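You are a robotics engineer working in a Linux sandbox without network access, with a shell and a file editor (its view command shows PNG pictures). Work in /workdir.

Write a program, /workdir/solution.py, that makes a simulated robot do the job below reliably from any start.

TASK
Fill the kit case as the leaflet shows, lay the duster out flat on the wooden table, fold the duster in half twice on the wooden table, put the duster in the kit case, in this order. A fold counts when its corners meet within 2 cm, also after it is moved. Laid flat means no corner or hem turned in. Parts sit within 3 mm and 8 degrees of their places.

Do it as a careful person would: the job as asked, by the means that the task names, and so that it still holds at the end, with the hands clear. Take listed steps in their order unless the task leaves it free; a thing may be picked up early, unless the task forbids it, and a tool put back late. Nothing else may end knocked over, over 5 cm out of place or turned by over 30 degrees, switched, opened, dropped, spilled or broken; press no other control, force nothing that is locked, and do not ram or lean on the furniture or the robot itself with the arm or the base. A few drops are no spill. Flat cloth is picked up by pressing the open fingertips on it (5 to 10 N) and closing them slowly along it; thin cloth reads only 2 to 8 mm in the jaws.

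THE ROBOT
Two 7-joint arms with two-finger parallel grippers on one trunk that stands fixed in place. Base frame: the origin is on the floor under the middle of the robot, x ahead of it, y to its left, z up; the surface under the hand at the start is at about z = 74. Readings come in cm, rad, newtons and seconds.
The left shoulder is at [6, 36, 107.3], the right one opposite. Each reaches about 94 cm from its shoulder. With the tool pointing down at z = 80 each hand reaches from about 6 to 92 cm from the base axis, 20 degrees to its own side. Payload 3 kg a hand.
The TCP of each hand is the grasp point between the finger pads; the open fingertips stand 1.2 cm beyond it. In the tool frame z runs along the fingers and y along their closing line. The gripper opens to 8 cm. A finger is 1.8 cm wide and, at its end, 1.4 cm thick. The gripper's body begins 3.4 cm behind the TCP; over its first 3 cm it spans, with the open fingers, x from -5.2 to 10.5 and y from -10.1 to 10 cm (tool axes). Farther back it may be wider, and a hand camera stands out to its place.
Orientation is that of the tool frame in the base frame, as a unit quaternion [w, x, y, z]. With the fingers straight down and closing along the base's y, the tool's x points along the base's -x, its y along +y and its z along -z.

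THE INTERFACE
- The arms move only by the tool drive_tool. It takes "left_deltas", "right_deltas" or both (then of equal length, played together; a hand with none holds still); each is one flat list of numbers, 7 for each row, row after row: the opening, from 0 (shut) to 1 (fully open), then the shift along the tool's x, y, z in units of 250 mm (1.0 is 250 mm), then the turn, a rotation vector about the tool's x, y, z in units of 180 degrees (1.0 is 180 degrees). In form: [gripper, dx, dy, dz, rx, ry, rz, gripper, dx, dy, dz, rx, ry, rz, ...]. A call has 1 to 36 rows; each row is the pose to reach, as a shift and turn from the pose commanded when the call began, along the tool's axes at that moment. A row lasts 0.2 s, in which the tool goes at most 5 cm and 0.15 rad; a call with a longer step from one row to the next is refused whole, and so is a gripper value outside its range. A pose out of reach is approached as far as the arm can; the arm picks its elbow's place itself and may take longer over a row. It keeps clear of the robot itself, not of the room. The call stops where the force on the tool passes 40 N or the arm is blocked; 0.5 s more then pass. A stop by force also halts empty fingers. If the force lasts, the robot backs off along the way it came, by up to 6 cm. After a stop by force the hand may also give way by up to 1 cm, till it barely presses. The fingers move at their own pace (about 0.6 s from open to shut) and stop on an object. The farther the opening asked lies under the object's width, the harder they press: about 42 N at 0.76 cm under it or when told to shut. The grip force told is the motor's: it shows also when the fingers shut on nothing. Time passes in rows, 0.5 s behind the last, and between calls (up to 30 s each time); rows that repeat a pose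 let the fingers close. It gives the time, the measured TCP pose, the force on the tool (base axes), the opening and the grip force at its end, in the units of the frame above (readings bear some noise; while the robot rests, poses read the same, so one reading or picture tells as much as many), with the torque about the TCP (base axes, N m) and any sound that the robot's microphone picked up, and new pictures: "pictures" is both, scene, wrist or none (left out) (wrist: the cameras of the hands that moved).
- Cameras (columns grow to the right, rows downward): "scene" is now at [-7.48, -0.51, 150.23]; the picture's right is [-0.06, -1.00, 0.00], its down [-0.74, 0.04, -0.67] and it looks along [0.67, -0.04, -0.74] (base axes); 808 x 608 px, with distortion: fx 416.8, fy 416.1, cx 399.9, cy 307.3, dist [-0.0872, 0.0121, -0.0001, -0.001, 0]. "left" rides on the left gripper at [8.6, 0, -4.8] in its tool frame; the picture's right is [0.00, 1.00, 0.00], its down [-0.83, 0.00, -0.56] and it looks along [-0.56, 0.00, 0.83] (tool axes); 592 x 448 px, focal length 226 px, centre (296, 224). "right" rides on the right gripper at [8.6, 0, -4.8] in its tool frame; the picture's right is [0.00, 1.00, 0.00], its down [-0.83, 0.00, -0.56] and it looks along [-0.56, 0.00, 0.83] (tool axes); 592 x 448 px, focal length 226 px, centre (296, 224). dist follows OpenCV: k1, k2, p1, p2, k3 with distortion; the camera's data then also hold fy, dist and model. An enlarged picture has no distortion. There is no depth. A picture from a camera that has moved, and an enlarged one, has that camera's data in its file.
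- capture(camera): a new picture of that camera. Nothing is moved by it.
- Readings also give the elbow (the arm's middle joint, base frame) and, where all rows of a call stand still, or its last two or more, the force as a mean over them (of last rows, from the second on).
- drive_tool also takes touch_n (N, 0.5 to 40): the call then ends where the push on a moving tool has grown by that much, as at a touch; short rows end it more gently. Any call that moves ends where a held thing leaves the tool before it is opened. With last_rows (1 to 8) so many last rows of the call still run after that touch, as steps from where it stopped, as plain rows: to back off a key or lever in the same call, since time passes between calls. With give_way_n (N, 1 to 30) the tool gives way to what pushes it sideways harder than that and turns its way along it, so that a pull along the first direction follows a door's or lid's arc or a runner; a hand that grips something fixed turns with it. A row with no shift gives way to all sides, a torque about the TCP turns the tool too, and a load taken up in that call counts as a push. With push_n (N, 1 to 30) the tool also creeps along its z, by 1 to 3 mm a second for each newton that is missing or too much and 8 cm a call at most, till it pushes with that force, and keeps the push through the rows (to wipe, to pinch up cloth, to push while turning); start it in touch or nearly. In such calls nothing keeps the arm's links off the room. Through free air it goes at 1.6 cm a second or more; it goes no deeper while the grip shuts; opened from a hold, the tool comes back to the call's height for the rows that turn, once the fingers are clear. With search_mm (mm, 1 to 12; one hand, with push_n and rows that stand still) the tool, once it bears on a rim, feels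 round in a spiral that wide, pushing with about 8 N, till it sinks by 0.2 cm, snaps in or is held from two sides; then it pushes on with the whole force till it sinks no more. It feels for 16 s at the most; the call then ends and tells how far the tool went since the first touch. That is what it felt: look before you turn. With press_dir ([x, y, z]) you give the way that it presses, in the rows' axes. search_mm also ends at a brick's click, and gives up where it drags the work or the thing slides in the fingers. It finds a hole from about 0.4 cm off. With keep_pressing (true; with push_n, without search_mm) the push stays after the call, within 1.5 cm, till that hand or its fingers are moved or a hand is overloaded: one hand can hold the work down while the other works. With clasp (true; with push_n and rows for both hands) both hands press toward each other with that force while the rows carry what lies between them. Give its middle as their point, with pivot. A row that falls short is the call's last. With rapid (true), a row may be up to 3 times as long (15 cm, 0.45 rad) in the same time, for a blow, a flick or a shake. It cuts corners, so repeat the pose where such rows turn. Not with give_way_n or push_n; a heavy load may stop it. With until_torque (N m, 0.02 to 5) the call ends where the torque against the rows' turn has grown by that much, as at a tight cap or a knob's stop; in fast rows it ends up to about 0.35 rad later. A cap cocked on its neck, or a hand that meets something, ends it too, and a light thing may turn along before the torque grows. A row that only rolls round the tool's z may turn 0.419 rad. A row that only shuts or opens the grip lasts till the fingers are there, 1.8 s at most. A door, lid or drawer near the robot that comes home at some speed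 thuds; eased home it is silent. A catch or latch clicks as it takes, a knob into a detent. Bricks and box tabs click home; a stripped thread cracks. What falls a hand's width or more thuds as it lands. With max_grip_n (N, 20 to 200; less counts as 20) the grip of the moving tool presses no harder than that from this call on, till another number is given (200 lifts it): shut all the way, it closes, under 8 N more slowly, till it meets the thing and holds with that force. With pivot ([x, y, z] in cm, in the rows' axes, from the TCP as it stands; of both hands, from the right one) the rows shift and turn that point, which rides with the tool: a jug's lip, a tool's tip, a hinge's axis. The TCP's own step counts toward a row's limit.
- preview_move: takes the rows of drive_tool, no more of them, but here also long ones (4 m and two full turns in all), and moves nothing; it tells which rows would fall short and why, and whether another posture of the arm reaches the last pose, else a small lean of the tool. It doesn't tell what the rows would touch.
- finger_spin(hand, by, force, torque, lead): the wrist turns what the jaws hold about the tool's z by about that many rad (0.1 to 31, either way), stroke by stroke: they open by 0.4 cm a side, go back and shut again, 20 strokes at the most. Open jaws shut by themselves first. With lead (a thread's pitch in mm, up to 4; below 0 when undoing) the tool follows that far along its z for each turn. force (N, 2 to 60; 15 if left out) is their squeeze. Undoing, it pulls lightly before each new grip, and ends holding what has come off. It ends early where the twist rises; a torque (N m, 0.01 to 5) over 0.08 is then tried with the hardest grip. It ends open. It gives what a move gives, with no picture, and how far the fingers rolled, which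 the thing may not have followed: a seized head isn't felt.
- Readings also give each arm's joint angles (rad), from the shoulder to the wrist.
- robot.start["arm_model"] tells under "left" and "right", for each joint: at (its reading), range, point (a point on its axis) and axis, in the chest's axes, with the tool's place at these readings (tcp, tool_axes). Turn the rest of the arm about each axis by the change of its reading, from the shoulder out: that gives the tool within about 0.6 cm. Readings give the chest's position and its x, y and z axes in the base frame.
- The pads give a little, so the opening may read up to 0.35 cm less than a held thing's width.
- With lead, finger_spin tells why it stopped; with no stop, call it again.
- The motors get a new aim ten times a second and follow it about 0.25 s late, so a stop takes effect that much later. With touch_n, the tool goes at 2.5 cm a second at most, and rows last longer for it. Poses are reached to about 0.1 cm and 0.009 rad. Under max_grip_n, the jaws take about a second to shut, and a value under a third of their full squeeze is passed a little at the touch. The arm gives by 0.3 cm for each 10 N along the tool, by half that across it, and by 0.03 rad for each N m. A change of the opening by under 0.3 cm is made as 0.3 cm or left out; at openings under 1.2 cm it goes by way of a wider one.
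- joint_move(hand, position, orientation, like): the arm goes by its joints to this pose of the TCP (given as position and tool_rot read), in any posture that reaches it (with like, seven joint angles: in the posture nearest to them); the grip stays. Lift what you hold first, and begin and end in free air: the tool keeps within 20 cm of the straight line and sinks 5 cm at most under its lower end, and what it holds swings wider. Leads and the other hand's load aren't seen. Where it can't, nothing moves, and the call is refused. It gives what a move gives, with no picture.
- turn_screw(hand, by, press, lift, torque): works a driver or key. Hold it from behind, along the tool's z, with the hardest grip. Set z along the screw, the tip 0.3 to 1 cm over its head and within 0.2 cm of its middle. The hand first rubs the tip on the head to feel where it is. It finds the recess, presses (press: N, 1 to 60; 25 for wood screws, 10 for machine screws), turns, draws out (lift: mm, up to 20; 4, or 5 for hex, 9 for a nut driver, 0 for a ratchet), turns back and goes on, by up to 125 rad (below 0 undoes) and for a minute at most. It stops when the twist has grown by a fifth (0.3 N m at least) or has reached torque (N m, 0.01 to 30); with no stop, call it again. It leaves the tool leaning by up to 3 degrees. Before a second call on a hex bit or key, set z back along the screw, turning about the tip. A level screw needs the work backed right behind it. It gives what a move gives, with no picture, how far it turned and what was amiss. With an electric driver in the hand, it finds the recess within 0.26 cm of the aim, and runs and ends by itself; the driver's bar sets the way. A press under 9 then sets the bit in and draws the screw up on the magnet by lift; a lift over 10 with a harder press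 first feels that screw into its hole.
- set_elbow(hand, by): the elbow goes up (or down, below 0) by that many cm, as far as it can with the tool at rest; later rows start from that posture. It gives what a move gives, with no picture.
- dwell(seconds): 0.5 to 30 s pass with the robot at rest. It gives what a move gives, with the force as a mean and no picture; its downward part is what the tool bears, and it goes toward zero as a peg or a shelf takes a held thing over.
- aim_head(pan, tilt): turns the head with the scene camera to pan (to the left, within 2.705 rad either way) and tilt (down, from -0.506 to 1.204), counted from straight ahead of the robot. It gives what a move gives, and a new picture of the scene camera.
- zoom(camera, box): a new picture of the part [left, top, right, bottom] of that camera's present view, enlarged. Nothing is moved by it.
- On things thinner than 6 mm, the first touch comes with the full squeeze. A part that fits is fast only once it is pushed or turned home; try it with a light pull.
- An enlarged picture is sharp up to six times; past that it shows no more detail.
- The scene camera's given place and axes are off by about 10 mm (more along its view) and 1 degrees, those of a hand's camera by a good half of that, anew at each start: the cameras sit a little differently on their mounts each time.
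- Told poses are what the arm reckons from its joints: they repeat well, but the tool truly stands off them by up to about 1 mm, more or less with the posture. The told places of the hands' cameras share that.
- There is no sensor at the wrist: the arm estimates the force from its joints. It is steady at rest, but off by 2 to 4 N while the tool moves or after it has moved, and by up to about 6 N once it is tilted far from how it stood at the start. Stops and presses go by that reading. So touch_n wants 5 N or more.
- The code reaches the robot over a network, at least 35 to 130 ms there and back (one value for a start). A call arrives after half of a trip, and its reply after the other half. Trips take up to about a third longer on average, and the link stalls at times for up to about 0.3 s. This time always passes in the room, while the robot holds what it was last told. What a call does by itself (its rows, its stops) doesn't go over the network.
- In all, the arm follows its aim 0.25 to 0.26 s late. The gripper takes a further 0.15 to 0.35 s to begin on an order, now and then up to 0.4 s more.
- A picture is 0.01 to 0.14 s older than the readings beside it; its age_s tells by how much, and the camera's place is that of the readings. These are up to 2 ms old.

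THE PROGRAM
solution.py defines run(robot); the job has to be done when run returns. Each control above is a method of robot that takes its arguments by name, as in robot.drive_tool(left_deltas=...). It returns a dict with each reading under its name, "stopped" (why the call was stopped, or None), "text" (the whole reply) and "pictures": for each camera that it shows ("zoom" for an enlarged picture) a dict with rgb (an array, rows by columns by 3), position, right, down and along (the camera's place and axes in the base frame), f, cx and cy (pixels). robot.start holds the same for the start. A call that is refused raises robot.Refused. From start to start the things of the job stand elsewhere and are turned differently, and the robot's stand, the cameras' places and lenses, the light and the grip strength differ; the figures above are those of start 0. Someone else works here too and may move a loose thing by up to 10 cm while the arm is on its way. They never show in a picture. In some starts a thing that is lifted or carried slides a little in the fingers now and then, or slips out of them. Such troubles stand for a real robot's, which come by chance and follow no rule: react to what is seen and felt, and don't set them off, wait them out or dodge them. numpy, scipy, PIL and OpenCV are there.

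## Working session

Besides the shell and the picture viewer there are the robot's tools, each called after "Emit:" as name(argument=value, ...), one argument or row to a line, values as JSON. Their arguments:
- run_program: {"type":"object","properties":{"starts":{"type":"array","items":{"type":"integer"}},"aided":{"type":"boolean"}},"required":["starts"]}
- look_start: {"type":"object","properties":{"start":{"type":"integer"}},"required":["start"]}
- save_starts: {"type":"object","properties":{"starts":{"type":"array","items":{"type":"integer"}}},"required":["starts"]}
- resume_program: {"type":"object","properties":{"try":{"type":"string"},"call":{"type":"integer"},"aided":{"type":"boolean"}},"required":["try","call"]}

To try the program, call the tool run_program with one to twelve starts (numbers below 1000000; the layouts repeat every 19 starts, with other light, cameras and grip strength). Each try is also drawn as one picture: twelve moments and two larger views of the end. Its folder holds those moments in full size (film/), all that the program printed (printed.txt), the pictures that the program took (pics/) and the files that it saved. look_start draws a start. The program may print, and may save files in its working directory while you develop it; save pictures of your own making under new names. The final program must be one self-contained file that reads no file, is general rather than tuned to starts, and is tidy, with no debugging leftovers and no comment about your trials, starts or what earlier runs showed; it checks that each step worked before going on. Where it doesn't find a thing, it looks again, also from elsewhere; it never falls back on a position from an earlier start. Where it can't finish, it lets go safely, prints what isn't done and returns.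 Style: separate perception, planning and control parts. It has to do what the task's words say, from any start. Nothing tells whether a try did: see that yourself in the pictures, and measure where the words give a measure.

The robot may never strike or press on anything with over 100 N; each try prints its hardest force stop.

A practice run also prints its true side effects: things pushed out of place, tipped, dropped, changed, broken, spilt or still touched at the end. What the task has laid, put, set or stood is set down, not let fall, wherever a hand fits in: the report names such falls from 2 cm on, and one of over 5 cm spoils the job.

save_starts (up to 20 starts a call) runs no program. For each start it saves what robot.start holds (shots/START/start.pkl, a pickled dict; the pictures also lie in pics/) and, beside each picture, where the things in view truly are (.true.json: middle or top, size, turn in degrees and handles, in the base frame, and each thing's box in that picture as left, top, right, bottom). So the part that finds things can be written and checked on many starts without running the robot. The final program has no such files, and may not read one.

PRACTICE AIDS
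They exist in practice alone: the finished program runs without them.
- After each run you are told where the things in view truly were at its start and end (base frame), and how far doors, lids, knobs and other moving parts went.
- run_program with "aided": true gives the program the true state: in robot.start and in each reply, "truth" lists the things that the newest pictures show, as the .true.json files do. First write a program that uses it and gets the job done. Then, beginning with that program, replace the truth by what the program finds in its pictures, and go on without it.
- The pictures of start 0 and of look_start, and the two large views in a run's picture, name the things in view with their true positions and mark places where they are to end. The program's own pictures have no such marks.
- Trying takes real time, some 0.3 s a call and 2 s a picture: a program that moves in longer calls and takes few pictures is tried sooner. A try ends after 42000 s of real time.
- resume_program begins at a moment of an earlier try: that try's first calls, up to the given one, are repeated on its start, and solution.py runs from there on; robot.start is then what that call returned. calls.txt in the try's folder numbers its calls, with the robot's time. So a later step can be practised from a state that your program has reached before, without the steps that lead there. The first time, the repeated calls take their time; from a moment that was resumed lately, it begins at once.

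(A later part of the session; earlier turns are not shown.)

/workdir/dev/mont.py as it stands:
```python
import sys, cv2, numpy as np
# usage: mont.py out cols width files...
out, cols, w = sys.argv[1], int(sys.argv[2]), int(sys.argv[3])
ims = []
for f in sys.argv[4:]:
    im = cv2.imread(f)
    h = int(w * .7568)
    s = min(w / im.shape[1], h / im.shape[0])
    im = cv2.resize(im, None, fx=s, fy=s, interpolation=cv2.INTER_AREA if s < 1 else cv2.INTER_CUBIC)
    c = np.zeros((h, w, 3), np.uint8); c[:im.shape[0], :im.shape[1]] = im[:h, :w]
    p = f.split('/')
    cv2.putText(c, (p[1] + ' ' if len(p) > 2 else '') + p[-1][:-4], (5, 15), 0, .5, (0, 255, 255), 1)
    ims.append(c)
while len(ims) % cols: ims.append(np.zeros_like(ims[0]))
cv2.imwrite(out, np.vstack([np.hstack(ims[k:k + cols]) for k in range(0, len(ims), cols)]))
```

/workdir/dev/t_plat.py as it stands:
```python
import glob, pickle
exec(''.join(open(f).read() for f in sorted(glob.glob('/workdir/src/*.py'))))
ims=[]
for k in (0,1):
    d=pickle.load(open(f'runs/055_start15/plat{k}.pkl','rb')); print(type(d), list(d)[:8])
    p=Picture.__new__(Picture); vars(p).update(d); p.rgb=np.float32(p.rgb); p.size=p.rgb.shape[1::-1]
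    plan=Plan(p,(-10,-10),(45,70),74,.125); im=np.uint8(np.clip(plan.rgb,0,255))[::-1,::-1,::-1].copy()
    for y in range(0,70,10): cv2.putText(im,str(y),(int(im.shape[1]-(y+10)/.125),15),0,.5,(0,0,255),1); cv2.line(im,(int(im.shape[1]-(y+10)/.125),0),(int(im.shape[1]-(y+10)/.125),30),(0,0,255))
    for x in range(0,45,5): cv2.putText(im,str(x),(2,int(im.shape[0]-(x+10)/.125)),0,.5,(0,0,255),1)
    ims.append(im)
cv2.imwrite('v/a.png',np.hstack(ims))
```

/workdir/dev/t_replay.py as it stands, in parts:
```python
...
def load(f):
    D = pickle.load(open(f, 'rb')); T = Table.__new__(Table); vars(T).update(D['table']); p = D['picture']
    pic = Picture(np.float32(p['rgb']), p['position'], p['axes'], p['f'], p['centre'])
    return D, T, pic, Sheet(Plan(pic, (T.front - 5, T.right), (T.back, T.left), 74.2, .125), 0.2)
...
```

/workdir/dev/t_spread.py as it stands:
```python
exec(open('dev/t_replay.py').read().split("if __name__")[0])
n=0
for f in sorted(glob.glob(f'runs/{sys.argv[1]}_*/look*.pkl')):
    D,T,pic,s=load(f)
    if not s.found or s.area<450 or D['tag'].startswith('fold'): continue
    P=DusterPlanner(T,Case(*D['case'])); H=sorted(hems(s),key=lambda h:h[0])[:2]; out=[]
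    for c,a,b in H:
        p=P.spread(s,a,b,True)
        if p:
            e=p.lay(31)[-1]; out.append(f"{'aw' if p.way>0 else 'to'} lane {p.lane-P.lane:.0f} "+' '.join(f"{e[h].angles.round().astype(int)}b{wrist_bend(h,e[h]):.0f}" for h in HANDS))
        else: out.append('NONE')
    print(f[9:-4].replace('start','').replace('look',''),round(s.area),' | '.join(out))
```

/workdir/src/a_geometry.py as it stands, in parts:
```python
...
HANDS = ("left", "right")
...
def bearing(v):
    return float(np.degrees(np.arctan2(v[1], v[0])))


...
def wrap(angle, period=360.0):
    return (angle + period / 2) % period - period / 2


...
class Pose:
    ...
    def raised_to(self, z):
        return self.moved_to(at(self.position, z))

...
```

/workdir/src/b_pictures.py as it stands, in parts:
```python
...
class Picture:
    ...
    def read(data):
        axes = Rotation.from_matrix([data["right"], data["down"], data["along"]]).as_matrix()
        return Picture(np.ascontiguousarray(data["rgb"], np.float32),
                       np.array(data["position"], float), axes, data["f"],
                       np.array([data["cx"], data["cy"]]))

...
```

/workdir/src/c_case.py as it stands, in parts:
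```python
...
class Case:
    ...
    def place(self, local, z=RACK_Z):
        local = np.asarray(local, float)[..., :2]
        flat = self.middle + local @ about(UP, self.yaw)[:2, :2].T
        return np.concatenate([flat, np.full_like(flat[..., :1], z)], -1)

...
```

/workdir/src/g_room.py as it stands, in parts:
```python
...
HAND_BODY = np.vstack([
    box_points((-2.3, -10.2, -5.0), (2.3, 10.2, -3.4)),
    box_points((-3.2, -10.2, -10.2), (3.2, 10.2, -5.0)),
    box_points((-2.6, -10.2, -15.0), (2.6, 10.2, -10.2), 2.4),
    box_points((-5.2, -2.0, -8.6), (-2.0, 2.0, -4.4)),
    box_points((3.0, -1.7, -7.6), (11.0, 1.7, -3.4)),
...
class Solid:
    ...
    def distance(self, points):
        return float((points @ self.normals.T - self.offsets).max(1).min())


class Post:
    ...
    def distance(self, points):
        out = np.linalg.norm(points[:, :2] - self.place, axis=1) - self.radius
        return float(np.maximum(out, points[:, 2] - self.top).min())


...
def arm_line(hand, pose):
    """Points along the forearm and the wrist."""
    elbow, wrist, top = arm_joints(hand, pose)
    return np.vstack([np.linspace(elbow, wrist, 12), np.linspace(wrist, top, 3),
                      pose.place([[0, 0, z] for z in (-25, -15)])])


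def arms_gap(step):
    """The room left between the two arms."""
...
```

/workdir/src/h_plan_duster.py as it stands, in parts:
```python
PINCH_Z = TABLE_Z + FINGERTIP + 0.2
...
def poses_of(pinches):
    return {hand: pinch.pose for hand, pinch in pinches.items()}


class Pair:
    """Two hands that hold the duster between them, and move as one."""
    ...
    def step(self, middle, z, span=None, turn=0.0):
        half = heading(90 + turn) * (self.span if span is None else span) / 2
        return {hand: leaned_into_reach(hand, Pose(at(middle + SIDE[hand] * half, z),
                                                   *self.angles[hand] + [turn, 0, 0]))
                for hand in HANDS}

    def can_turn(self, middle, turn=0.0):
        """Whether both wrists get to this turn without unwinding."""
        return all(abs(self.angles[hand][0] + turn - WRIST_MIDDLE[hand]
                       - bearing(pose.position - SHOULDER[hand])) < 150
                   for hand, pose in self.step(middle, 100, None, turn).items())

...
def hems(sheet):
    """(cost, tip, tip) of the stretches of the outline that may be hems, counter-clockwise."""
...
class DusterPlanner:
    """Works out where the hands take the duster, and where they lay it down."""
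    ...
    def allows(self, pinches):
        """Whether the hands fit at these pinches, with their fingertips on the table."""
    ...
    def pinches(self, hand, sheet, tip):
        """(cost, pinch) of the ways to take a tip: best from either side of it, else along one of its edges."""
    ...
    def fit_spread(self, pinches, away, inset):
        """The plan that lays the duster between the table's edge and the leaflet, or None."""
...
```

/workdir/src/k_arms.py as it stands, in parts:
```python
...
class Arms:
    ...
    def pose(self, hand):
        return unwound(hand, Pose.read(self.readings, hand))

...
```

View /workdir/v/a.png

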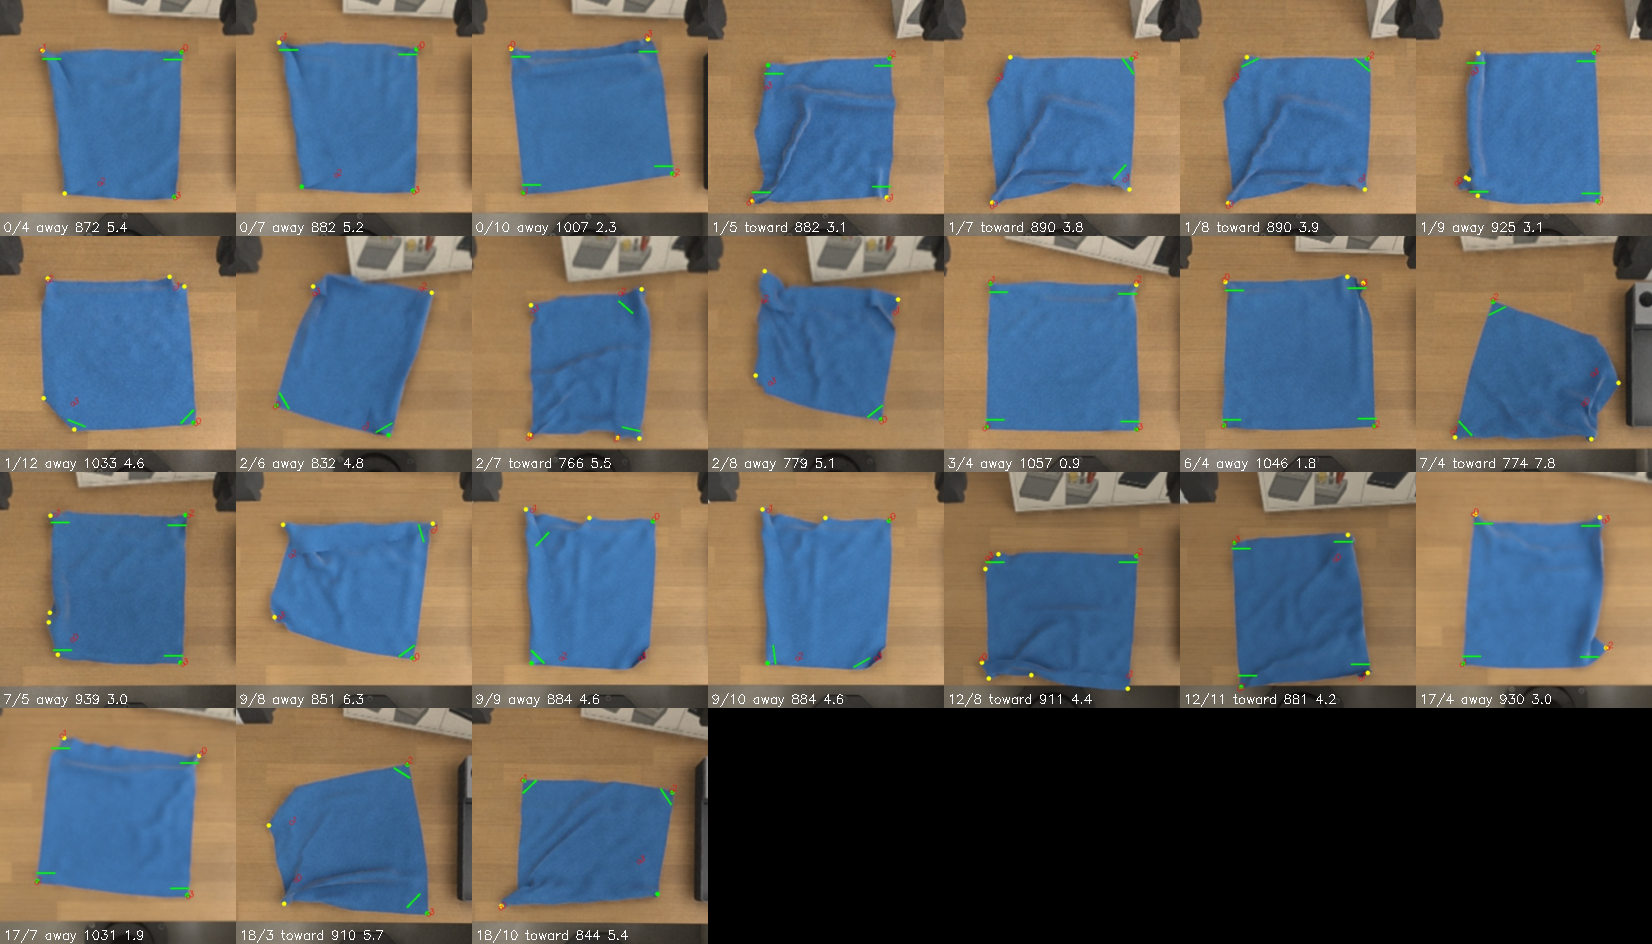

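```bash
cd /workdir && sed -i 's/; p.size=p.rgb.shape\[1::-1\]//' dev/t_plat.py && python3 dev/t_plat.py
```

```text
<class 'dict'> ['rgb', 'position', 'axes', 'f', 'centre']
<class 'dict'> ['rgb', 'position', 'axes', 'f', 'centre']
```

View /workdir/v/a.png

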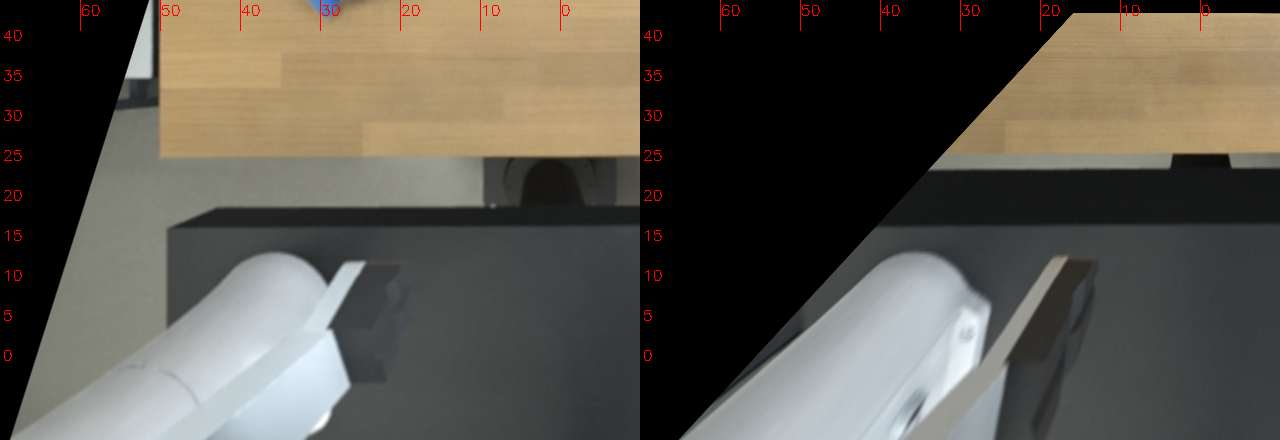

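```bash
cd /workdir && grep -h -E "START|SLID|LEFT|UNDER|RAISED|SHUT|HANG|LAID|OPEN|TOP" runs/057_*/log.txt | cut -c1-220; cat dev/signed.py | head -30; cat dev/last.sh; cat dev/brief.py
```

```text
START call 1 [[48.6, 12.8, 74.1], [47.9, 12.8, 74.2], [47.9, 12.2, 74.5], [48.4, 12.1, 74.7]] 1.0 76.3 [7.99, 7.97]
SLID call 10 [[38.2, 12.7, 73.3], [37.5, 12.6, 73.5], [37.3, 12.0, 74.1], [37.7, 11.9, 74.3]] 1.4 76.3 [6.49, 7.97]
LEFT call 12 [[38.4, 12.7, 72.8], [37.7, 12.7, 72.8], [37.4, 12.1, 73.1], [37.6, 11.9, 73.5]] 1.3 76.3 [6.49, 7.97]
UNDER call 19 [[38.4, 12.7, 72.8], [37.7, 12.7, 72.8], [37.4, 12.1, 73.1], [37.6, 11.9, 73.5]] 1.3 76.3 [7.99, 7.97]
RAISED call 22 [[38.4, 11.5, 76.9], [37.7, 11.2, 77.4], [37.4, 10.9, 77.3], [37.7, 10.9, 77.4]] 1.2 77.4 [7.99, 7.97]
SHUT call 25 [[38.8, 11.3, 77.9], [38.1, 11.2, 78.4], [37.8, 10.9, 78.4], [38.0, 10.9, 78.5]] 1.2 78.5 [0.44, 7.97]
HANG call 27 [[48.8, 0.8, 102.3], [48.5, 0.3, 102.8], [48.3, -0.1, 102.6], [48.5, -0.1, 102.7]] 1.1 102.8 [0.44, 7.97]
LAID call 30 [[50.2, 11.8, 77.8], [49.8, 11.4, 78.3], [49.6, 11.0, 78.2], [49.8, 11.0, 78.3]] 1.1 78.3 [0.44, 7.97]
OPEN call 34 [[47.3, 14.5, 74.1], [47.0, 14.2, 74.3], [47.2, 13.5, 74.9], [47.7, 13.5, 75.0]] 1.4 77.2 [4.03, 7.97]
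TOP end [[47.3, 14.5, 74.1], [47.0, 14.2, 74.3], [47.2, 13.5, 74.9], [47.7, 13.5, 75.0]] [0.5 1.3 1.4 0.9 1.2 0.5] 77.2
import sys,glob,re,ast,numpy as np
np.set_printoptions(precision=1,suppress=True,linewidth=200)
for run in sys.argv[1:]:
  for d in sorted(glob.glob(f'runs/{run}_*'),key=lambda d:int(d.split('start')[1].split('_')[0])):
    flat=None; last=None
    for l in open(d+'/log.txt'):
        if l.startswith('LOOK'):
            tag=l.split()[2]; m=re.search(r'\((\[\[.*\]\]), ([\d.]+)',l)
            if not m: continue
            c=np.array(ast.literal_eval(m[1]))
            if not tag.startswith('fold'):
                mid=c.mean(0); key=[(p[0]>mid[0],p[1]>mid[1]) for p in c]
                flat=c; names={k:i for i,k in enumerate(key)}; short=l.split('short')[1].split()[0]; last=None; continue
            if len(names)<4 or last==tag: continue
            last=tag
            FL,FR,NL,NR=(names[k] for k in ((1,1),(1,0),(0,1),(0,0))); order=[FL,NL,FR,NR]
            if tag=='fold1': print(d[5:],'short',short,'len L,R %.1f %.1f'%(np.linalg.norm(flat[FL]-flat[NL]),np.linalg.norm(flat[FR]-flat[NR])),'fold1 far-near L',c[FL]-c[NL],'R',c[FR]-c[NR])
            else:
                o=np.argsort(c[:,2]); print('      fold2',' '.join(f"{n}{c[i]-[*c.mean(0)[:2],74]}" for n,i in zip(('FL','NL','FR','NR'),order)))
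        elif l.startswith('FOLDED tray'):
            c=np.array(ast.literal_eval(re.search(r'\[\[.*\]\]',l)[0])); print('      tray ',' '.join(f"{n}{c[i]-[*c.mean(0)[:2],0]}" for n,i in zip(('FL','NL','FR','NR'),order)), c.mean(0)[:2])
#!/bin/bash
# montage and log of the newest run: last.sh cols width
cd /workdir; d=$(ls -d runs/* | tail -1); echo $d; grep -vE "^   #" $d/log.txt | cut -c1-230; grep -E "STOP|short" $d/log.txt | cut -c1-260 | head; python3 dev/mont.py v/a.png ${1:-4} ${2:-300} $d/top_*.jpg
import sys,glob,re
run=sys.argv[1]
for d in sorted(glob.glob(f'runs/{run}_*'),key=lambda d:int(d.split('start')[1].split('_')[0])):
    if len(sys.argv)>2 and d.split('start')[1] not in sys.argv[2:]: continue
    out=[]
    for l in open(d+'/log.txt'):
        if l.startswith('LOOK'):
            m=re.search(r'LOOK (\d+) .* area (\d+) short (\S+)',l); out.append(f"[{m[1]}:{m[2]}"+(f"/{m[3]}" if int(m[2])>950 else '')+"]")
        elif l.startswith('STAGE'): break
        elif l.startswith('PINCH'):
            w=re.findall(r"'(l|r)\w+': ([\d.]+)",l); out.append(l.split()[1][:2]+l.split()[1][4:5].strip('abcdefghijklmnopqrstuvwxyz')+':'+','.join(a+b.lstrip('0') for a,b in w))
        elif l.startswith('FOLDED'): out.append('{'+re.sub(r'\s+',' ',l[7:].strip()).split('[[')[0]+'}')
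        elif l.startswith('SMOOTH'): out.append('sm')
        elif l.startswith('CARRYFAIL'): out.append('CF')
        elif l.startswith('NOPINCH'): out.append('NP')
        elif l.startswith('   PREVIEW'): out.append('pv')
        elif l.startswith('   REFUSED'): out.append('REF')
        elif l.startswith('Traceback'): out.append('CRASH')
        elif 'joint_move' in l: out.append('jm')
        elif 'STOP' in l and 'touch_n' not in l: out.append('!'+l.split('STOP')[1].split(':')[1][:30].strip()+'!')
    print(d.split('start')[1],' '.join(o for o in out if o))
```

```bash
cd /workdir && cat dev/t_replay.py | head -30; time python3 dev/t_spread.py 054 2>&1 | cut -c1-200
```

```text
import pickle, glob, time, sys
exec(''.join(open(f).read() for f in sorted(glob.glob('src/*.py'))))
np.set_printoptions(precision=1, suppress=True, linewidth=200)
def load(f):
    D = pickle.load(open(f, 'rb')); T = Table.__new__(Table); vars(T).update(D['table']); p = D['picture']
    pic = Picture(np.float32(p['rgb']), p['position'], p['axes'], p['f'], p['centre'])
    return D, T, pic, Sheet(Plan(pic, (T.front - 5, T.right), (T.back, T.left), 74.2, .125), 0.2)
if __name__ == '__main__':
  for f in sorted(glob.glob('runs/008_start[035]/look0[3-6].pkl')):
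    D, T, pic, s = load(f); H = hems(s); t0 = time.time(); out = None
    if H:
        _, a, b = H[0]
        ch = {h: [pinch_choices(h, s, T, fixtures(T), t, bearing(b.place - a.place)) for t in (a, b)] for h in HANDS}
        pp = pair_pinches(ch, np.array([T.front + 18, 5]))
        out = pp and [(p.shut.position[:2], p.pose.angles[:2]) for p in pp.values()] + [round(arms_gap(pp['left'].shut, pp['right'].shut), 1)]
    print(f[9:], round(s.area), round(shortfall(s), 1), out, round(time.time() - t0, 1))
0/03 530 aw lane 4 [-125    0    0]b35 [-43   0   0]b38 | aw lane 0 [31  0  0]b37 [33  0  0]b37
0/04 872 to lane 0 [-58   7  -4]b18 [43  8  2]b18 | aw lane 4 [43  0  0]b35 [128   0   0]b38
0/05 900 to lane 0 [-59   7  -4]b18 [46  8  2]b18 | aw lane 4 [-119    0    0]b35 [132   0   0]b39
0/06 901 NONE | aw lane 4 [-117    0    0]b35 [132   0   0]b39
0/07 882 NONE | to lane 0 [-33   8   0]b18 [60  7  4]b18
0/08 899 aw lane 0 [4 0 0]b36 [116   0   0]b36 | aw lane 4 [32  0  0]b34 [131   0   0]b38
0/09 898 aw lane 4 [-156    0    0]b35 [138   0   0]b38 | to lane 0 [-32   8   0]b18 [57  7  3]b18
0/10 1007 to lane 0 [-52   8  -3]b18 [45  8  2]b18 | aw lane 4 [-94   0   0]b34 [125   0   0]b38
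0/11 1092 to lane 0 [-50   8  -3]b18 [58  7  4]b19 | to lane 0 [-47   8  -2]b18 [46  8  2]b18
1/03 525 aw lane 8 [31  0  0]b35 [146   0   0]b42 | aw lane 0 [-170    0    0]b36 [-60   0   0]b36
1/04 569 to lane 0 [-87   4  -7]b19 [43  8  2]b18 | to lane 0 [-75   6  -6]b19 [78  6  6]b19
1/05 882 aw lane 0 [36  0  0]b37 [-46   0   0]b37 | aw lane 4 [49  0  0]b35 [86  0  0]b39
1/06 1049 to lane 0 [-42   6  -1]b17 [45  6  2]b17 | aw lane 4 [51  0  0]b35 [89  0  0]b39
1/07 890 to lane 0 [-35   8  -1]b18 [40  8  1]b18 | aw lane 4 [30  0  0]b36 [-39   0   0]b39
1/08 890 aw lane 8 [12  0  0]b34 [71  0  0]b41 | aw lane 4 [29  0  0]b36 [-40   0   0]b39
1/09 929 aw lane 4 [46  0  0]b35 [89  0  0]b39 | aw lane 0 [34  0  0]b37 [-44   0   0]b37
1/10 986 to lane 0 [-37   6  -1]b16 [62  5  3]b16 | aw lane 0 [24  0  0]b37 [-44   0   0]b37
1/11 1017 aw lane 8 [1 0 0]b35 [153   0   0]b41 | aw lane 0 [20  0  0]b37 [-45   0   0]b37
1/12 1033 NONE | aw lane 8 [32  0  0]b35 [154   0   0]b42
12/03 483 to lane 0 [-57   9  -4]b18 [28 10 -1]b17 | aw lane 0 [-180    0    0]b31 [0 0 0]b31
12/06 501 aw lane 0 [-180    0    0]b31 [0 0 0]b31 | to lane 0 [142 -10   0]b17 [73  8  6]b18
12/07 717 to lane 0 [47  1 10]b18 [136  -2  10]b18 | aw lane 0 [-180    0    0]b31 [0 0 0]b31
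12/08 912 to lane 0 [148 -10   0]b18 [55  9  4]b19 | aw lane 0 [0 0 0]b31 [0 0 0]b31
12/09 930 to lane 0 [27  5  9]b19 [93  5  9]b19 | aw lane 0 [0 0 0]b31 [0 0 0]b31
12/10 933 to lane 0 [51  1 10]b18 [96  5  9]b18 | aw lane 0 [-180    0    0]b31 [0 0 0]b31
12/11 881 to lane 4 [-24  10   1]b16 [-159   -8    2]b17 | to lane 0 [-55   9  -4]b19 [48 10  2]b19
15/02 537 aw lane 4 [-180    0    0]b23 [0 0 0]b26 | to lane 0 [-75  12  -8]b19 [45 14  1]b18
15/03 736 to lane 0 [47  0 14]b20 [128   1  14]b20 | aw lane 8 [-151    0    0]b21 [-28   0   0]b27
15/04 1064 aw lane 4 [-180    0    0]b23 [0 0 0]b26 | to lane 0 [-53  12  -3]b17 [169  -8   9]b18
15/05 1095 to lane 0 [-45  12  -1]b17 [46 12  1]b17 | aw lane 4 [-157    0    0]b22 [-21   0   0]b25
17/03 571 aw lane 4 [46  0  0]b24 [137   0   0]b27 | aw lane 0 [-56   0   0]b25 [-41   0   0]b25
17/04 930 aw lane 0 [-156    0    0]b25 [-32   0   0]b25 | to lane 0 [-51  12  -2]b16 [90  8  9]b17
17/05 986 aw lane 0 [-154    0    0]b25 [-28   0   0]b25 | to lane 0 [-44  12  -1]b16 [80  9  7]b17
17/06 1001 aw lane 0 [-135    0    0]b25 [-26   0   0]b25 | to lane 0 [-45  12  -1]b16 [72 10  6]b17
17/07 1031 to lane 0 [-46  12  -1]b16 [50 12  2]b16 | to lane 0 [-58  11  -4]b17 [39 12  0]b17
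17/08 1086 to lane 0 [-46  12  -1]b16 [49 12  2]b16 | to lane 0 [159 -11  -4]b17 [22 11 -4]b17
17/11 496 
18/02 517 to lane 0 [-39   6  -1]b19 [65  3  2]b17 | aw lane 8 [-79   0   0]b41 [-34   0   0]b52
18/03 910 aw lane 8 [51  0  0]b40 [131   0   0]b50 | to lane 4 [-40   6  -2]b19 [51  2  1]b18
18/10 845 aw lane 4 [47  0  0]b43 [-49   0   0]b49 | NONE
2/05 456 NONE | aw lane 0 [0 0 0]b29 [0 0 0]b29
2/06 832 to lane 0 [-43  10  -1]b16 [44 10  1]b16 | to lane 0 [-45  10  -2]b16 [96  5  9]b17
2/07 767 aw lane 0 [23  0  0]b28 [38  0  0]b28 | aw lane 0 [-77   0   0]b27 [-25   0   0]b27
2/08 780 NONE | to lane 0 [-57   9  -3]b16 [53 10  3]b16
2/10 522 aw lane 4 [55  0  0]b28 [-14   0   0]b31 | aw lane 0 [153   0   0]b28 [-21   0   0]b28
3/02 514 to lane 0 [-41   6  -2]b18 [66  3  2]b17 | NONE
3/03 638 aw lane 8 [-150    0    0]b41 [-26   0   0]b51 | aw lane 8 [180  14  -1]b17 [-180   22    0]b18
3/04 1057 to lane 4 [-48   5  -3]b17 [43  2  0]b16 | NONE
3/05 1102 aw lane 8 [23  0  0]b40 [-22   0   0]b50 | NONE
5/03 680 aw lane 4 [-130    0    0]b30 [-48   0   0]b33 | NONE
5/04 1070 aw lane 8 [61  0  0]b28 [133   0   0]b34 | to lane 0 [-50  10  -3]b17 [47 10  2]b17
5/05 1107 to lane 0 [-45  10  -2]b17 [64  9  5]b18 | to lane 0 [-48  10  -2]b17 [46 10  2]b17
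5/09 471 aw lane 0 [-84   0   0]b30 [-49   0   0]b30 | aw lane 8 [45  0  0]b28 [111   0   0]b35
5/10 470 aw lane 0 [-18   0   0]b31 [-41   0   0]b31 | aw lane 0 [48  0  0]b31 [105   0   0]b31
6/03 531 aw lane 8 [46  0  0]b41 [-13   0   0]b51 | aw lane 4 [26  0  0]b42 [25  0  0]b48
6/04 1046 to lane 4 [-44   5  -2]b17 [47  2  0]b16 | NONE
6/05 1080 NONE | to lane 4 [-42   6  -2]b17 [43  2  0]b16
6/06 1100 NONE | to lane 4 [-43   6  -2]b17 [44  2  0]b16
7/02 533 to lane 0 [-39   2   0]b18 [59  2  1]b18 | to lane 0 [-59   2  -1]b18 [36  2  0]b18
7/03 694 to lane 0 [-66   2  -1]b18 [56  2  1]b18 | aw lane 4 [52  0  0]b53 [60 -4 -4]b46
7/04 774 aw lane 4 [-124    0    0]b52 [-50  -2   6]b46 | aw lane 0 [57 -1 -2]b51 [116   0  -2]b51
7/05 939 aw lane 4 [-140    0    0]b50 [127   1  -2]b51 | to lane 0 [-42   2  -1]b18 [43  2  1]b18
7/06 971 aw lane 4 [-138    0    0]b50 [126   1  -2]b51 | aw lane 4 [-130    0    0]b52 [-43  -3   5]b46
7/07 972 aw lane 4 [-134    0    0]b50 [128   1  -2]b51 | aw lane 4 [-130    0    0]b51 [-38  -2   3]b49
9/04 461 aw lane 4 [-127    0    0]b42 [-19   0   0]b46 | aw lane 4 [-125    0    0]b43 [72  0  0]b47
9/05 491 aw lane 0 [-121    0    0]b44 [117   0   0]b44 | NONE
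9/06 507 aw lane 4 [45  0  0]b41 [-37   0   0]b45 | to lane 0 [-47   4  -1]b16 [78  3  3]b17
9/07 757 aw lane 4 [44  0  0]b42 [132   0   0]b46 | to lane 0 [-47   4  -1]b17 [57  3  2]b17
9/08 851 aw lane 4 [23  0  0]b42 [132   0   0]b46 | to lane 0 [-36   4  -1]b16 [52  4  2]b16
9/09 884 aw lane 4 [-120    0    0]b41 [136   0   0]b45 | aw lane 4 [31  0  0]b41 [-45   0   0]b45
9/10 884 aw lane 4 [-117    0    0]b41 [136   0   0]b45 | aw lane 4 [31  0  0]b41 [-45   0   0]b45
real	1m17.922s
user	1m16.229s
sys	0m2.423s
```

```bash
cd /workdir && cat > dev/t_none.py <<'EOF'
exec(open('dev/t_replay.py').read().split("if __name__")[0])
for st, n, k in ((0,6,0),(0,7,0),(1,12,0),(2,8,0),(6,5,0),(3,4,1),(5,3,1),(18,10,1)):
    D,T,pic,s=load(f'runs/054_start{st}/look{n:02d}.pkl'); P=DusterPlanner(T,Case(*D['case'])); c,a,b=sorted(hems(s),key=lambda h:h[0])[k]
    print(st,n,'F',T.front,'a',a.place,'b',b.place,'leaflet',T.leaflet.tolist())
    for tips in ((a,b),(b,a)):
        turn = wrap(bearing(tips[0].place - tips[1].place) - 90)
        ch=[P.pinches(h,s,t) for h,t in zip(HANDS,tips)]
        combos=[{'left':l,'right':r} for (_,l),(_,r) in itertools.product(*ch)]
        ct=[p for p in combos if Pair(poses_of(p)).can_turn((T.front+14,P.lane+4))]; al=[p for p in combos if P.allows(p)]
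        both=[p for p in ct if P.allows(p)]
        print('    turn',round(turn),[[round(p.pose.yaw) for _,p in x] for x in ch],'combos',len(combos),'can_turn',len(ct),'allows',len(al),'both',len(both), 'fit', sum(bool(P.fit_spread(p,False,2)) for p in both[:10]))
EOF
python3 dev/t_none.py
```

```text
0 6 F 34.90000000000006 a [40.4 -9.7] b [ 72.6 -10.7] leaflet [[76.50163015152106, -36.04505225172538], [78.6997403137247, 5.897388207966719]]
    turn 88 [[46, 226, 31, 211, 241, 7, 187, 264], [133, 313, 118, 298, 148, 328, 91, 174, 354]] combos 72 can_turn 25 allows 0 both 0 fit 0
    turn -92 [[133, 313, 298, 148, 328, 271, 174, 354], [46, 226, 31, 211, 61, 7, 187, 84]] combos 64 can_turn 35 allows 0 both 0 fit 0
0 7 F 34.90000000000006 a [39.8 -9.5] b [ 71.  -10.3] leaflet [[76.50163015152106, -36.04505225172538], [78.6997403137247, 5.897388207966719]]
    turn 89 [[45, 225, 30, 210, 240, 6, 186, 263], [129, 309, 114, 294, 144, 324, 86, 172, 352]] combos 72 can_turn 25 allows 0 both 0 fit 0
    turn -91 [[129, 309, 294, 144, 324, 266, 172, 352], [45, 225, 30, 210, 60, 6, 186, 83]] combos 64 can_turn 35 allows 0 both 0 fit 0
1 12 F 35.20000000000006 a [41.1 -8.4] b [71.1 -6.4] leaflet [[78.84532760593434, -58.48560518496063], [73.36322753269216, -16.844921007260595]]
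    turn 94 [[47, 227, 32, 212, 242, 9, 189, 264], [136, 316, 121, 301, 151, 331, 98, 175, 355]] combos 72 can_turn 25 allows 0 both 0 fit 0
    turn -86 [[136, 316, 301, 151, 331, 278, 175, 355], [47, 227, 32, 212, 62, 9, 189, 84]] combos 64 can_turn 35 allows 0 both 0 fit 0
2 8 F 30.100000000000048 a [ 36.5 -10.2] b [ 63.  -14.1] leaflet [[71.09783678093673, -37.53722403436836], [66.70764132369528, 4.232695571099121]]
    turn 82 [[34, 214, 19, 199, 49, 229, -12, 168, 260], [63, 149, 329]] combos 27 can_turn 12 allows 0 both 0 fit 0
    turn -98 [[63, 243, 149, 329], [34, 214, 19, 199, 49, 229, -12, 168, 80]] combos 36 can_turn 15 allows 0 both 0 fit 0
6 5 F 40.00000000000007 a [77.5 25.7] b [44.6 25.3] leaflet [[82.15045542304706, -31.879715350333612], [83.24988725197774, 10.105892298639796]]
    turn -89 [[-134, 46, -149, 31, -119, 61, -178, 2, -90, 90], [-41, 139, 124, -26, 154, 99, -1, 179]] combos 80 can_turn 25 allows 0 both 0 fit 0
    turn 91 [[-41, 139, -56, -26, 154, -81, -1, 179], []] combos 0 can_turn 0 allows 0 both 0 fit 0
3 4 F 40.00000000000007 a [76.5 25. ] b [44.8 25.8] leaflet [[77.44478069246031, -18.437143770002006], [86.1770717068062, 22.645055460817833]]
    turn -91 [[-139, 41, -154, 26, -124, 56, -187, -7, -92, 88], [-48, 132, 117, -33, 147, 89, -6, 174]] combos 80 can_turn 30 allows 0 both 0 fit 0
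    turn 89 [[-48, -63, -33, 147, -91, -6, 174], []] combos 0 can_turn 0 allows 0 both 0 fit 0
5 3 F 30.100000000000048 a [ 32.1 -16. ] b [ 54.2 -11.5] leaflet [[79.61382862372648, -60.12669533938626], [66.63511485997867, -20.182321654989817]]
    turn 101 [[26, 206, 114, 294], [144, 324, 129, 309, 159, 339, 105, 285, 183, 363]] combos 40 can_turn 10 allows 0 both 0 fit 0
    turn -79 [[144, 324, 129, 309, 159, 339, 285, 183, 363], [26, 206, 114, 294]] combos 36 can_turn 24 allows 0 both 0 fit 0
18 10 F 40.30000000000007 a [ 46.2 -10.1] b [ 68.9 -13.4] leaflet [[77.9814265108831, -32.057235296097815], [85.63531858155329, 9.23947082158828]]
    turn 82 [[46, 226, 31, 211, 241, 8, 188, 265], [127, 307, 112, 292, 142, 322, 88, 167, 347]] combos 72 can_turn 30 allows 0 both 0 fit 0
    turn -98 [[127, 307, 292, 142, 322, 268, 167, 347], [46, 226, 31, 211, 61, 8, 188, 85]] combos 64 can_turn 35 allows 0 both 0 fit 0
```

```bash
cd /workdir && cat > dev/t_none.py <<'EOF'
exec(open('dev/t_replay.py').read().split("if __name__")[0])
def parts(step):
    lines = [arm_line(hand, step[hand]) for hand in HANDS]
    left, right = (step[hand].place(HAND_BODY[::3]) for hand in HANDS)
    return np.array([spatial.distance.cdist(*lines).min() - 13, spatial.distance.cdist(left, right).min() - 0.5, spatial.distance.cdist(left, lines[1]).min() - 7, spatial.distance.cdist(right, lines[0]).min() - 7])
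for st, n, k in ((0,6,0),(1,12,0),(2,8,0),(6,5,0),(3,4,1),(5,3,1),(18,10,1)):
    D,T,pic,s=load(f'runs/054_start{st}/look{n:02d}.pkl'); P=DusterPlanner(T,Case(*D['case'])); c,a,b=sorted(hems(s),key=lambda h:h[0])[k]
    print(st,n,'F',T.front,'a',a.place,'b',b.place)
    for tips in ((a,b),(b,a)):
        turn = wrap(bearing(tips[0].place - tips[1].place) - 90)
        ch=[P.pinches(h,s,t) for h,t in zip(HANDS,tips)]
        combos=[{'left':l.pose,'right':r.pose} for (_,l),(_,r) in itertools.product(*ch)]
        if not combos: continue
        best=max(combos,key=lambda st:min(arms_gap({h:p.raised_to(z) for h,p in st.items()}) for z in (PINCH_Z,90)))
        print('    turn',round(turn),{h:p.angles for h,p in best.items()},parts(best),parts({h:p.raised_to(90) for h,p in best.items()}))
EOF
python3 dev/t_none.py
```

```text
0 6 F 34.90000000000006 a [40.4 -9.7] b [ 72.6 -10.7]
    turn 88 {'left': array([7.3, 0. , 0. ]), 'right': array([327.5,   0. ,   0. ])} [ 1.6 14.6  4.2 14.6] [ 0.  14.6  2.2 14.6]
    turn -92 {'left': array([297.5, -12. ,   0. ]), 'right': array([ 7.3, 12. ,  0. ])} [0.3 9.  7.4 1.7] [0.8 9.  7.4 1.8]
1 12 F 35.20000000000006 a [41.1 -8.4] b [71.1 -6.4]
    turn 94 {'left': array([9.3, 0. , 0. ]), 'right': array([121.4,   0. ,   0. ])} [-0.3 11.   2.4 10.5] [-1.6 11.   0.5 10.5]
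    turn -86 {'left': array([174.9,   0. ,   0. ]), 'right': array([189.3, -12. ,   0. ])} [-0.1  9.1 10.5  1.9] [-0.1  9.1 10.5  1.5]
2 8 F 30.100000000000048 a [ 36.5 -10.2] b [ 63.  -14.1]
    turn 82 {'left': array([19.3,  0. ,  0. ]), 'right': array([ 62.8, -12. ,   0. ])} [-1.6  5.5  0.1  4.3] [-1.9  5.5 -0.4  4.3]
    turn -98 {'left': array([328.7, -12. ,   0. ]), 'right': array([-11.5,  12. ,   0. ])} [-2.3  5.1  3.4 -1.3] [-2.4  5.1  3.4 -1.2]
6 5 F 40.00000000000007 a [77.5 25.7] b [44.6 25.3]
    turn -89 {'left': array([-119.1,    0. ,    0. ]), 'right': array([-1.3,  0. ,  0. ])} [-2.4 13.7 13.2  1.5] [-5.4 13.7 13.2 -1.4]
3 4 F 40.00000000000007 a [76.5 25. ] b [44.8 25.8]
    turn -91 {'left': array([-124.2,    0. ,    0. ]), 'right': array([-33.5,   0. ,   0. ])} [-2.9 10.4 12.3  1.2] [-6.  10.4 12.3 -1.8]
5 3 F 30.100000000000048 a [ 32.1 -16. ] b [ 54.2 -11.5]
    turn 101 {'left': array([114.2,   0. ,   0. ]), 'right': array([129.1,   0. ,   0. ])} [-3.8  1.5 -2.   2.7] [-4.7  1.5 -2.9  2.7]
    turn -79 {'left': array([159.1,   0. ,   0. ]), 'right': array([114.2,  12. ,   0. ])} [0.2 3.3 8.6 0.5] [-0.1  3.3  8.6  0.6]
18 10 F 40.30000000000007 a [ 46.2 -10.1] b [ 68.9 -13.4]
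    turn 82 {'left': array([7.9, 0. , 0. ]), 'right': array([292.5,   0. ,   0. ])} [-1.5  5.   0.2  4.6] [-1.9  5.  -0.5  4.6]
    turn -98 {'left': array([127.5,  24. ,   0. ]), 'right': array([61.3,  0. ,  0. ])} [-1.  -0.2 -0.4  0.2] [-0.8 -0.3 -0.3  0.4]
```

```bash
cd /workdir && python3 dev/brief.py 054 | cut -c1-700; python3 dev/signed.py 053 054 | cut -c1-200
```

```text
0 [1:217] dr:l.42 [2:400] to:l.68,r.26 [3:530] aw:l.26,r.18 [4:872] sm [5:900] sm [6:900] aw:l.3,r.29 [7:882] sm [8:899] sm [9:897] aw:l.24,r.27 [10:1007/2.3] sm [11:1092/0.7] fo1:r.24,l.24 [12:553] {fold1 [16.2 33.4 16.5 33.5] 553 [ 1.4 33.4 33.3 33.4 33.3 0.4]} fo2:l.39,r.29 [13:281] {fold2 [14.8 16.2 18.7 17.9] 281 [0.7 1. 4. 0.6 3.7 3.4]} dr:l.24
1 [1:213] dr:l.63 [2:313] to:l.26,r.44 [3:525] aw:l.26,r.41 [4:569] to:l.33,r.26 [5:882] sm [6:1049/2.5] to:l.26,r.22 [7:890] jm jm pv pv pv NP [8:890] aw:l.18,r.18 [9:925] sm [10:986/2.0] sm [11:1017/2.7] aw:l.3,r.18 [12:1033/4.6] to:l.0,r.3 to:l.3
2 [1:224] dr:l.61 [2:274] to:l.0,r.37 !the held thing left the tool;! to:l.0 [3:286] dr:l.51 [4:281] !the held thing left the tool;! to:l.31,r.37 [5:456] aw:l.37,r.27 [6:832] to:l.27,r.27 [7:766] aw:l.44,r1.09 [8:779] dr:l.27 [9:327] to:l.31,r1.19 [10:522] aw:l.27,r.24
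3 [1:223] dr:l.49 [2:514] to:l.28,r.28 [3:638] aw:l.22,r.23 [4:1057/0.9] sm [5:1102/0.3] fo1:r.28,l.29 [6:559] {fold1 [16.5 33.7 16.5 33.4] 559 [ 1. 33.8 33.5 33.8 33.5 0.9]} fo2:l.58,r.58 [7:273] {fold2 [15.4 16.6 16.8 17.2] 273 [0.7 1. 0.9 0.7 1. 0.5]}
5 [1:202] dr:l.42 [2:388] to:l.42,r.27 [3:680] aw:l.4,r.19 [4:1069/1.0] sm [5:1107/0.2] fo1:r.23,l.25 [6:560] {fold1 [16.6 33.1 16.7 33.7] 560 [ 1.9 33.1 33.6 33.6 34.1 1.3]} fo2:l.42,r.29 [7:293] {fold2 [17.8 15.7 17.1 18.6] 293 [1.2 2.8 2.2 4. 2.8 3.5]} dr:l.25 [8:376] to:l.3,r.23 [9:471] aw:l.36,r.0 aw:r.0 [10:470] aw:l.29,r.11
6 [1:236] dr:l.32 [2:356] to:l.29,r.19 [3:530] aw:l.22,r.19 [4:1046/1.8] sm [5:1080/0.9] sm [6:1100/0.4] fo1:r.26,l.26 [7:557] {fold1 [16.5 33.4 16.5 33.5] 557 [ 1.4 33.6 33.7 33.4 33.5 0.6]} fo2:l.38,r.38 [8:292] {fold2 [16.4 16.5 17.9 17.5] 292 [0.9 1.3 3. 1.2 2.7 3.4]}
7 [1:251] dr:l.29 [2:533] to:l.31,r.26 [3:694] to:l1.21,r.33 [4:774] aw:l.33,r.26 [5:939] sm [6:971/2.5] sm [7:972/2.5] aw:l.31,r.0 aw:r.13 !the held thing left the tool;! CF [8:190] dr:l1.54 [9:304] to:l.66,r.24 [10:341] dr:l.4
9 [1:224] dr:l.43 [2:425] to:l.42,r.27 [3:357] aw:l.17,r.46 [4:461] aw:l.31,r.29 [5:491] aw:l.34,r.32 [6:507] to:l.31,r.2 [7:757] aw:l.35,r.2 [8:851] aw:l.28,r.0 aw:r.15 [9:884] jm jm NP jm jm [10:884] to:l.38,r.22
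12 [1:229] dr:l.53 [2:359] to:l.83,r.37 [3:483] to:l.83,r.35 CF [4:185] dr:l.74 [5:256] dr:l.25 [6:501] to:l1.03,r.3 [7:717] to:l.23,r.21 [8:911] sm [9:930] sm [10:933] to:l.25,r.41 [11:881] sm
15 [1:235] dr:l.27 [2:537] to:l.27,r.41 [3:736] to:l.24,r.24 [4:1064/1.1] sm [5:1095/0.3] fo1:r.27,l.24 [6:556] {fold1 [16.4 33.4 16.5 33.4] 556 [33.8 33.8 1. 1.2 33.4 33.4]} pv fo2:l.41,r.51 jm [7:275] {fold2 [16.4 16.1 16.7 16.8] 275 [1. 0.9 1.8 0.6 1.4 1.4]}
17 [1:222] dr:l.28 [2:363] to:l.28,r.25 [3:571] aw:l.22,r.2 [4:930] sm jm [5:985/2.1] sm jm [6:1001/1.8] pv pv jm jm aw:l.22,r.0 aw:r.25 [7:1031/1.9] sm [8:1086/0.7] fo1:r.25,l.25 [9:553] {fold1 [16.5 33.4 16.2 33.7] 553 [33.6 33.8 1.7 0.9 33.3 33.4]} fo2:l.42,r.31 jm [10:305] {fold2 [17.9 16.2 16.8 19.7] 305 [2.5 2.7 1.5 0.2 2.7 2.9]} dr:l.2 [11:496] to:l.25,r.25
18 [1:221] dr:l.41 [2:517] to:l.35,r.19 [3:910] aw:l.19,r.38 CF [4:237] dr:l.35 [5:370] to:l.22,r.22 [6:332] to:l.73,r.73 [7:375] to:l.46,r1.11 [8:349] dr:l.38 [9:372] to:l.3,r.16 [10:844] aw:l.22,r.0 aw:r.24
053_start0 short 1.0 len L,R 31.7 32.9 fold1 far-near L [-0.8 -0.9  0.3] R [-0.5 -0.8  0. ]
      fold2 FL[0.3 1.  0.1] NL[0.8 0.8 0.1] FR[-2.  -1.6  0.5] NR[ 0.9 -0.1  0.7]
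053_start3 short 1.1 len L,R 33.3 33.1 fold1 far-near L [-0.7 -0.5 -1.2] R [-0.9 -0.3 -0.3]
      fold2 FL[0.  0.2 0.4] NL[-0.3  0.2  0.1] FR[-0.4 -0.6  0.4] NR[0.7 0.3 0.9]
      tray  FL[-1.  -0.3  0.5] NL[0.9 0.4 0.5] FR[-0.3 -0.2  0.6] NR[ 0.3 -0.1  0.8] [-6.5 -7.6]
053_start6 short 0.5 len L,R 33.3 32.4 fold1 far-near L [-2.8  0.2 -0.2] R [-1.  -0.8 -1. ]
      fold2 FL[-0.1  0.6  0.2] NL[ 0.1 -0.7  0.2] FR[-0.8 -0.4  0.7] NR[0.8 0.5 1.2]
      tray  FL[-0.8 -0.4  0.5] NL[2.3 2.2 0.5] FR[-0.8 -1.1  0.5] NR[-0.8 -0.7  1.3] [-7.3 -7.7]
053_start12 short 0.9 len L,R 33.4 33.1 fold1 far-near L [ 0.6  0.5 -0.5] R [-0.9  0.1 -0.2]
      fold2 FL[-1.8  0.4  0.1] NL[0.8 1.7 0.1] FR[ 0.3 -1.1  0.4] NR[ 0.7 -1.2  0.7]
053_start17 short 1.2 len L,R 32.6 32.3 fold1 far-near L [ 0.2  0.1 -0.1] R [-0.7  0.1 -0.1]
053_start18 short 1.1 len L,R 32.2 33.1 fold1 far-near L [-0.9 -0.2  0.5] R [-0.9 -0.3 -0.3]
      fold2 FL[-0.2  0.7  0.1] NL[ 0.  -0.   0.1] FR[-0.4 -0.4  0.6] NR[ 0.5 -0.2  0.9]
      tray  FL[-1.2  0.7  0.8] NL[-0.8  0.6  0.7] FR[ 0.9 -0.8  0.6] NR[ 1.2 -0.7  1.2] [-7.7 -7.4]
054_start0 short 0.7 len L,R 33.2 33.4 fold1 far-near L [-0.8  0.  -1.1] R [-0.4  0.1 -0.1]
      fold2 FL[0.2 1.2 0.3] NL[0.4 0.6 0.1] FR[-1.4 -2.2  1.6] NR[0.7 0.3 0.5]
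054_start3 short 0.3 len L,R 33.6 33.7 fold1 far-near L [-1.  0.  0.] R [-0.8 -0.3 -0.2]
      fold2 FL[-0.3  0.3  0.2] NL[0.4 0.3 0.1] FR[-0.3 -0.3  0.5] NR[ 0.2 -0.4  0.7]
054_start5 short 0.2 len L,R 33.1 33.6 fold1 far-near L [-1.9 -0.3 -0.1] R [-1.2 -0.4 -0.2]
      fold2 FL[ 0.2 -0.6  0.1] NL[-0.1 -1.8  0.1] FR[-1.7  0.5  0.1] NR[1.5 1.9 0.1]
054_start6 short 0.4 len L,R 33.4 33.4 fold1 far-near L [-1.4  0.2 -0.2] R [-0.4 -0.1 -0.5]
      fold2 FL[0.1 0.9 0.2] NL[0.5 0.1 0.1] FR[-1.6 -1.6  0.3] NR[1.  0.5 1.1]
054_start15 short 0.3 len L,R 33.4 33.4 fold1 far-near L [-1.1  0.  -0.4] R [-0.1 -0.4 -0.9]
      fold2 FL[-0.1  0.4  0.3] NL[ 0.1 -0.1  0.1] FR[-0.7 -0.4  0.4] NR[0.8 0.2 1.3]
054_start17 short 0.7 len L,R 33.6 32.8 fold1 far-near L [-0.9 -0.2 -0.2] R [-1.4 -0.4 -0.8]
      fold2 FL[ 0.4 -1.1  0.2] NL[ 0.5 -1.3  0.1] FR[-1.   1.   0.1] NR[0.2 1.5 0.9]
```

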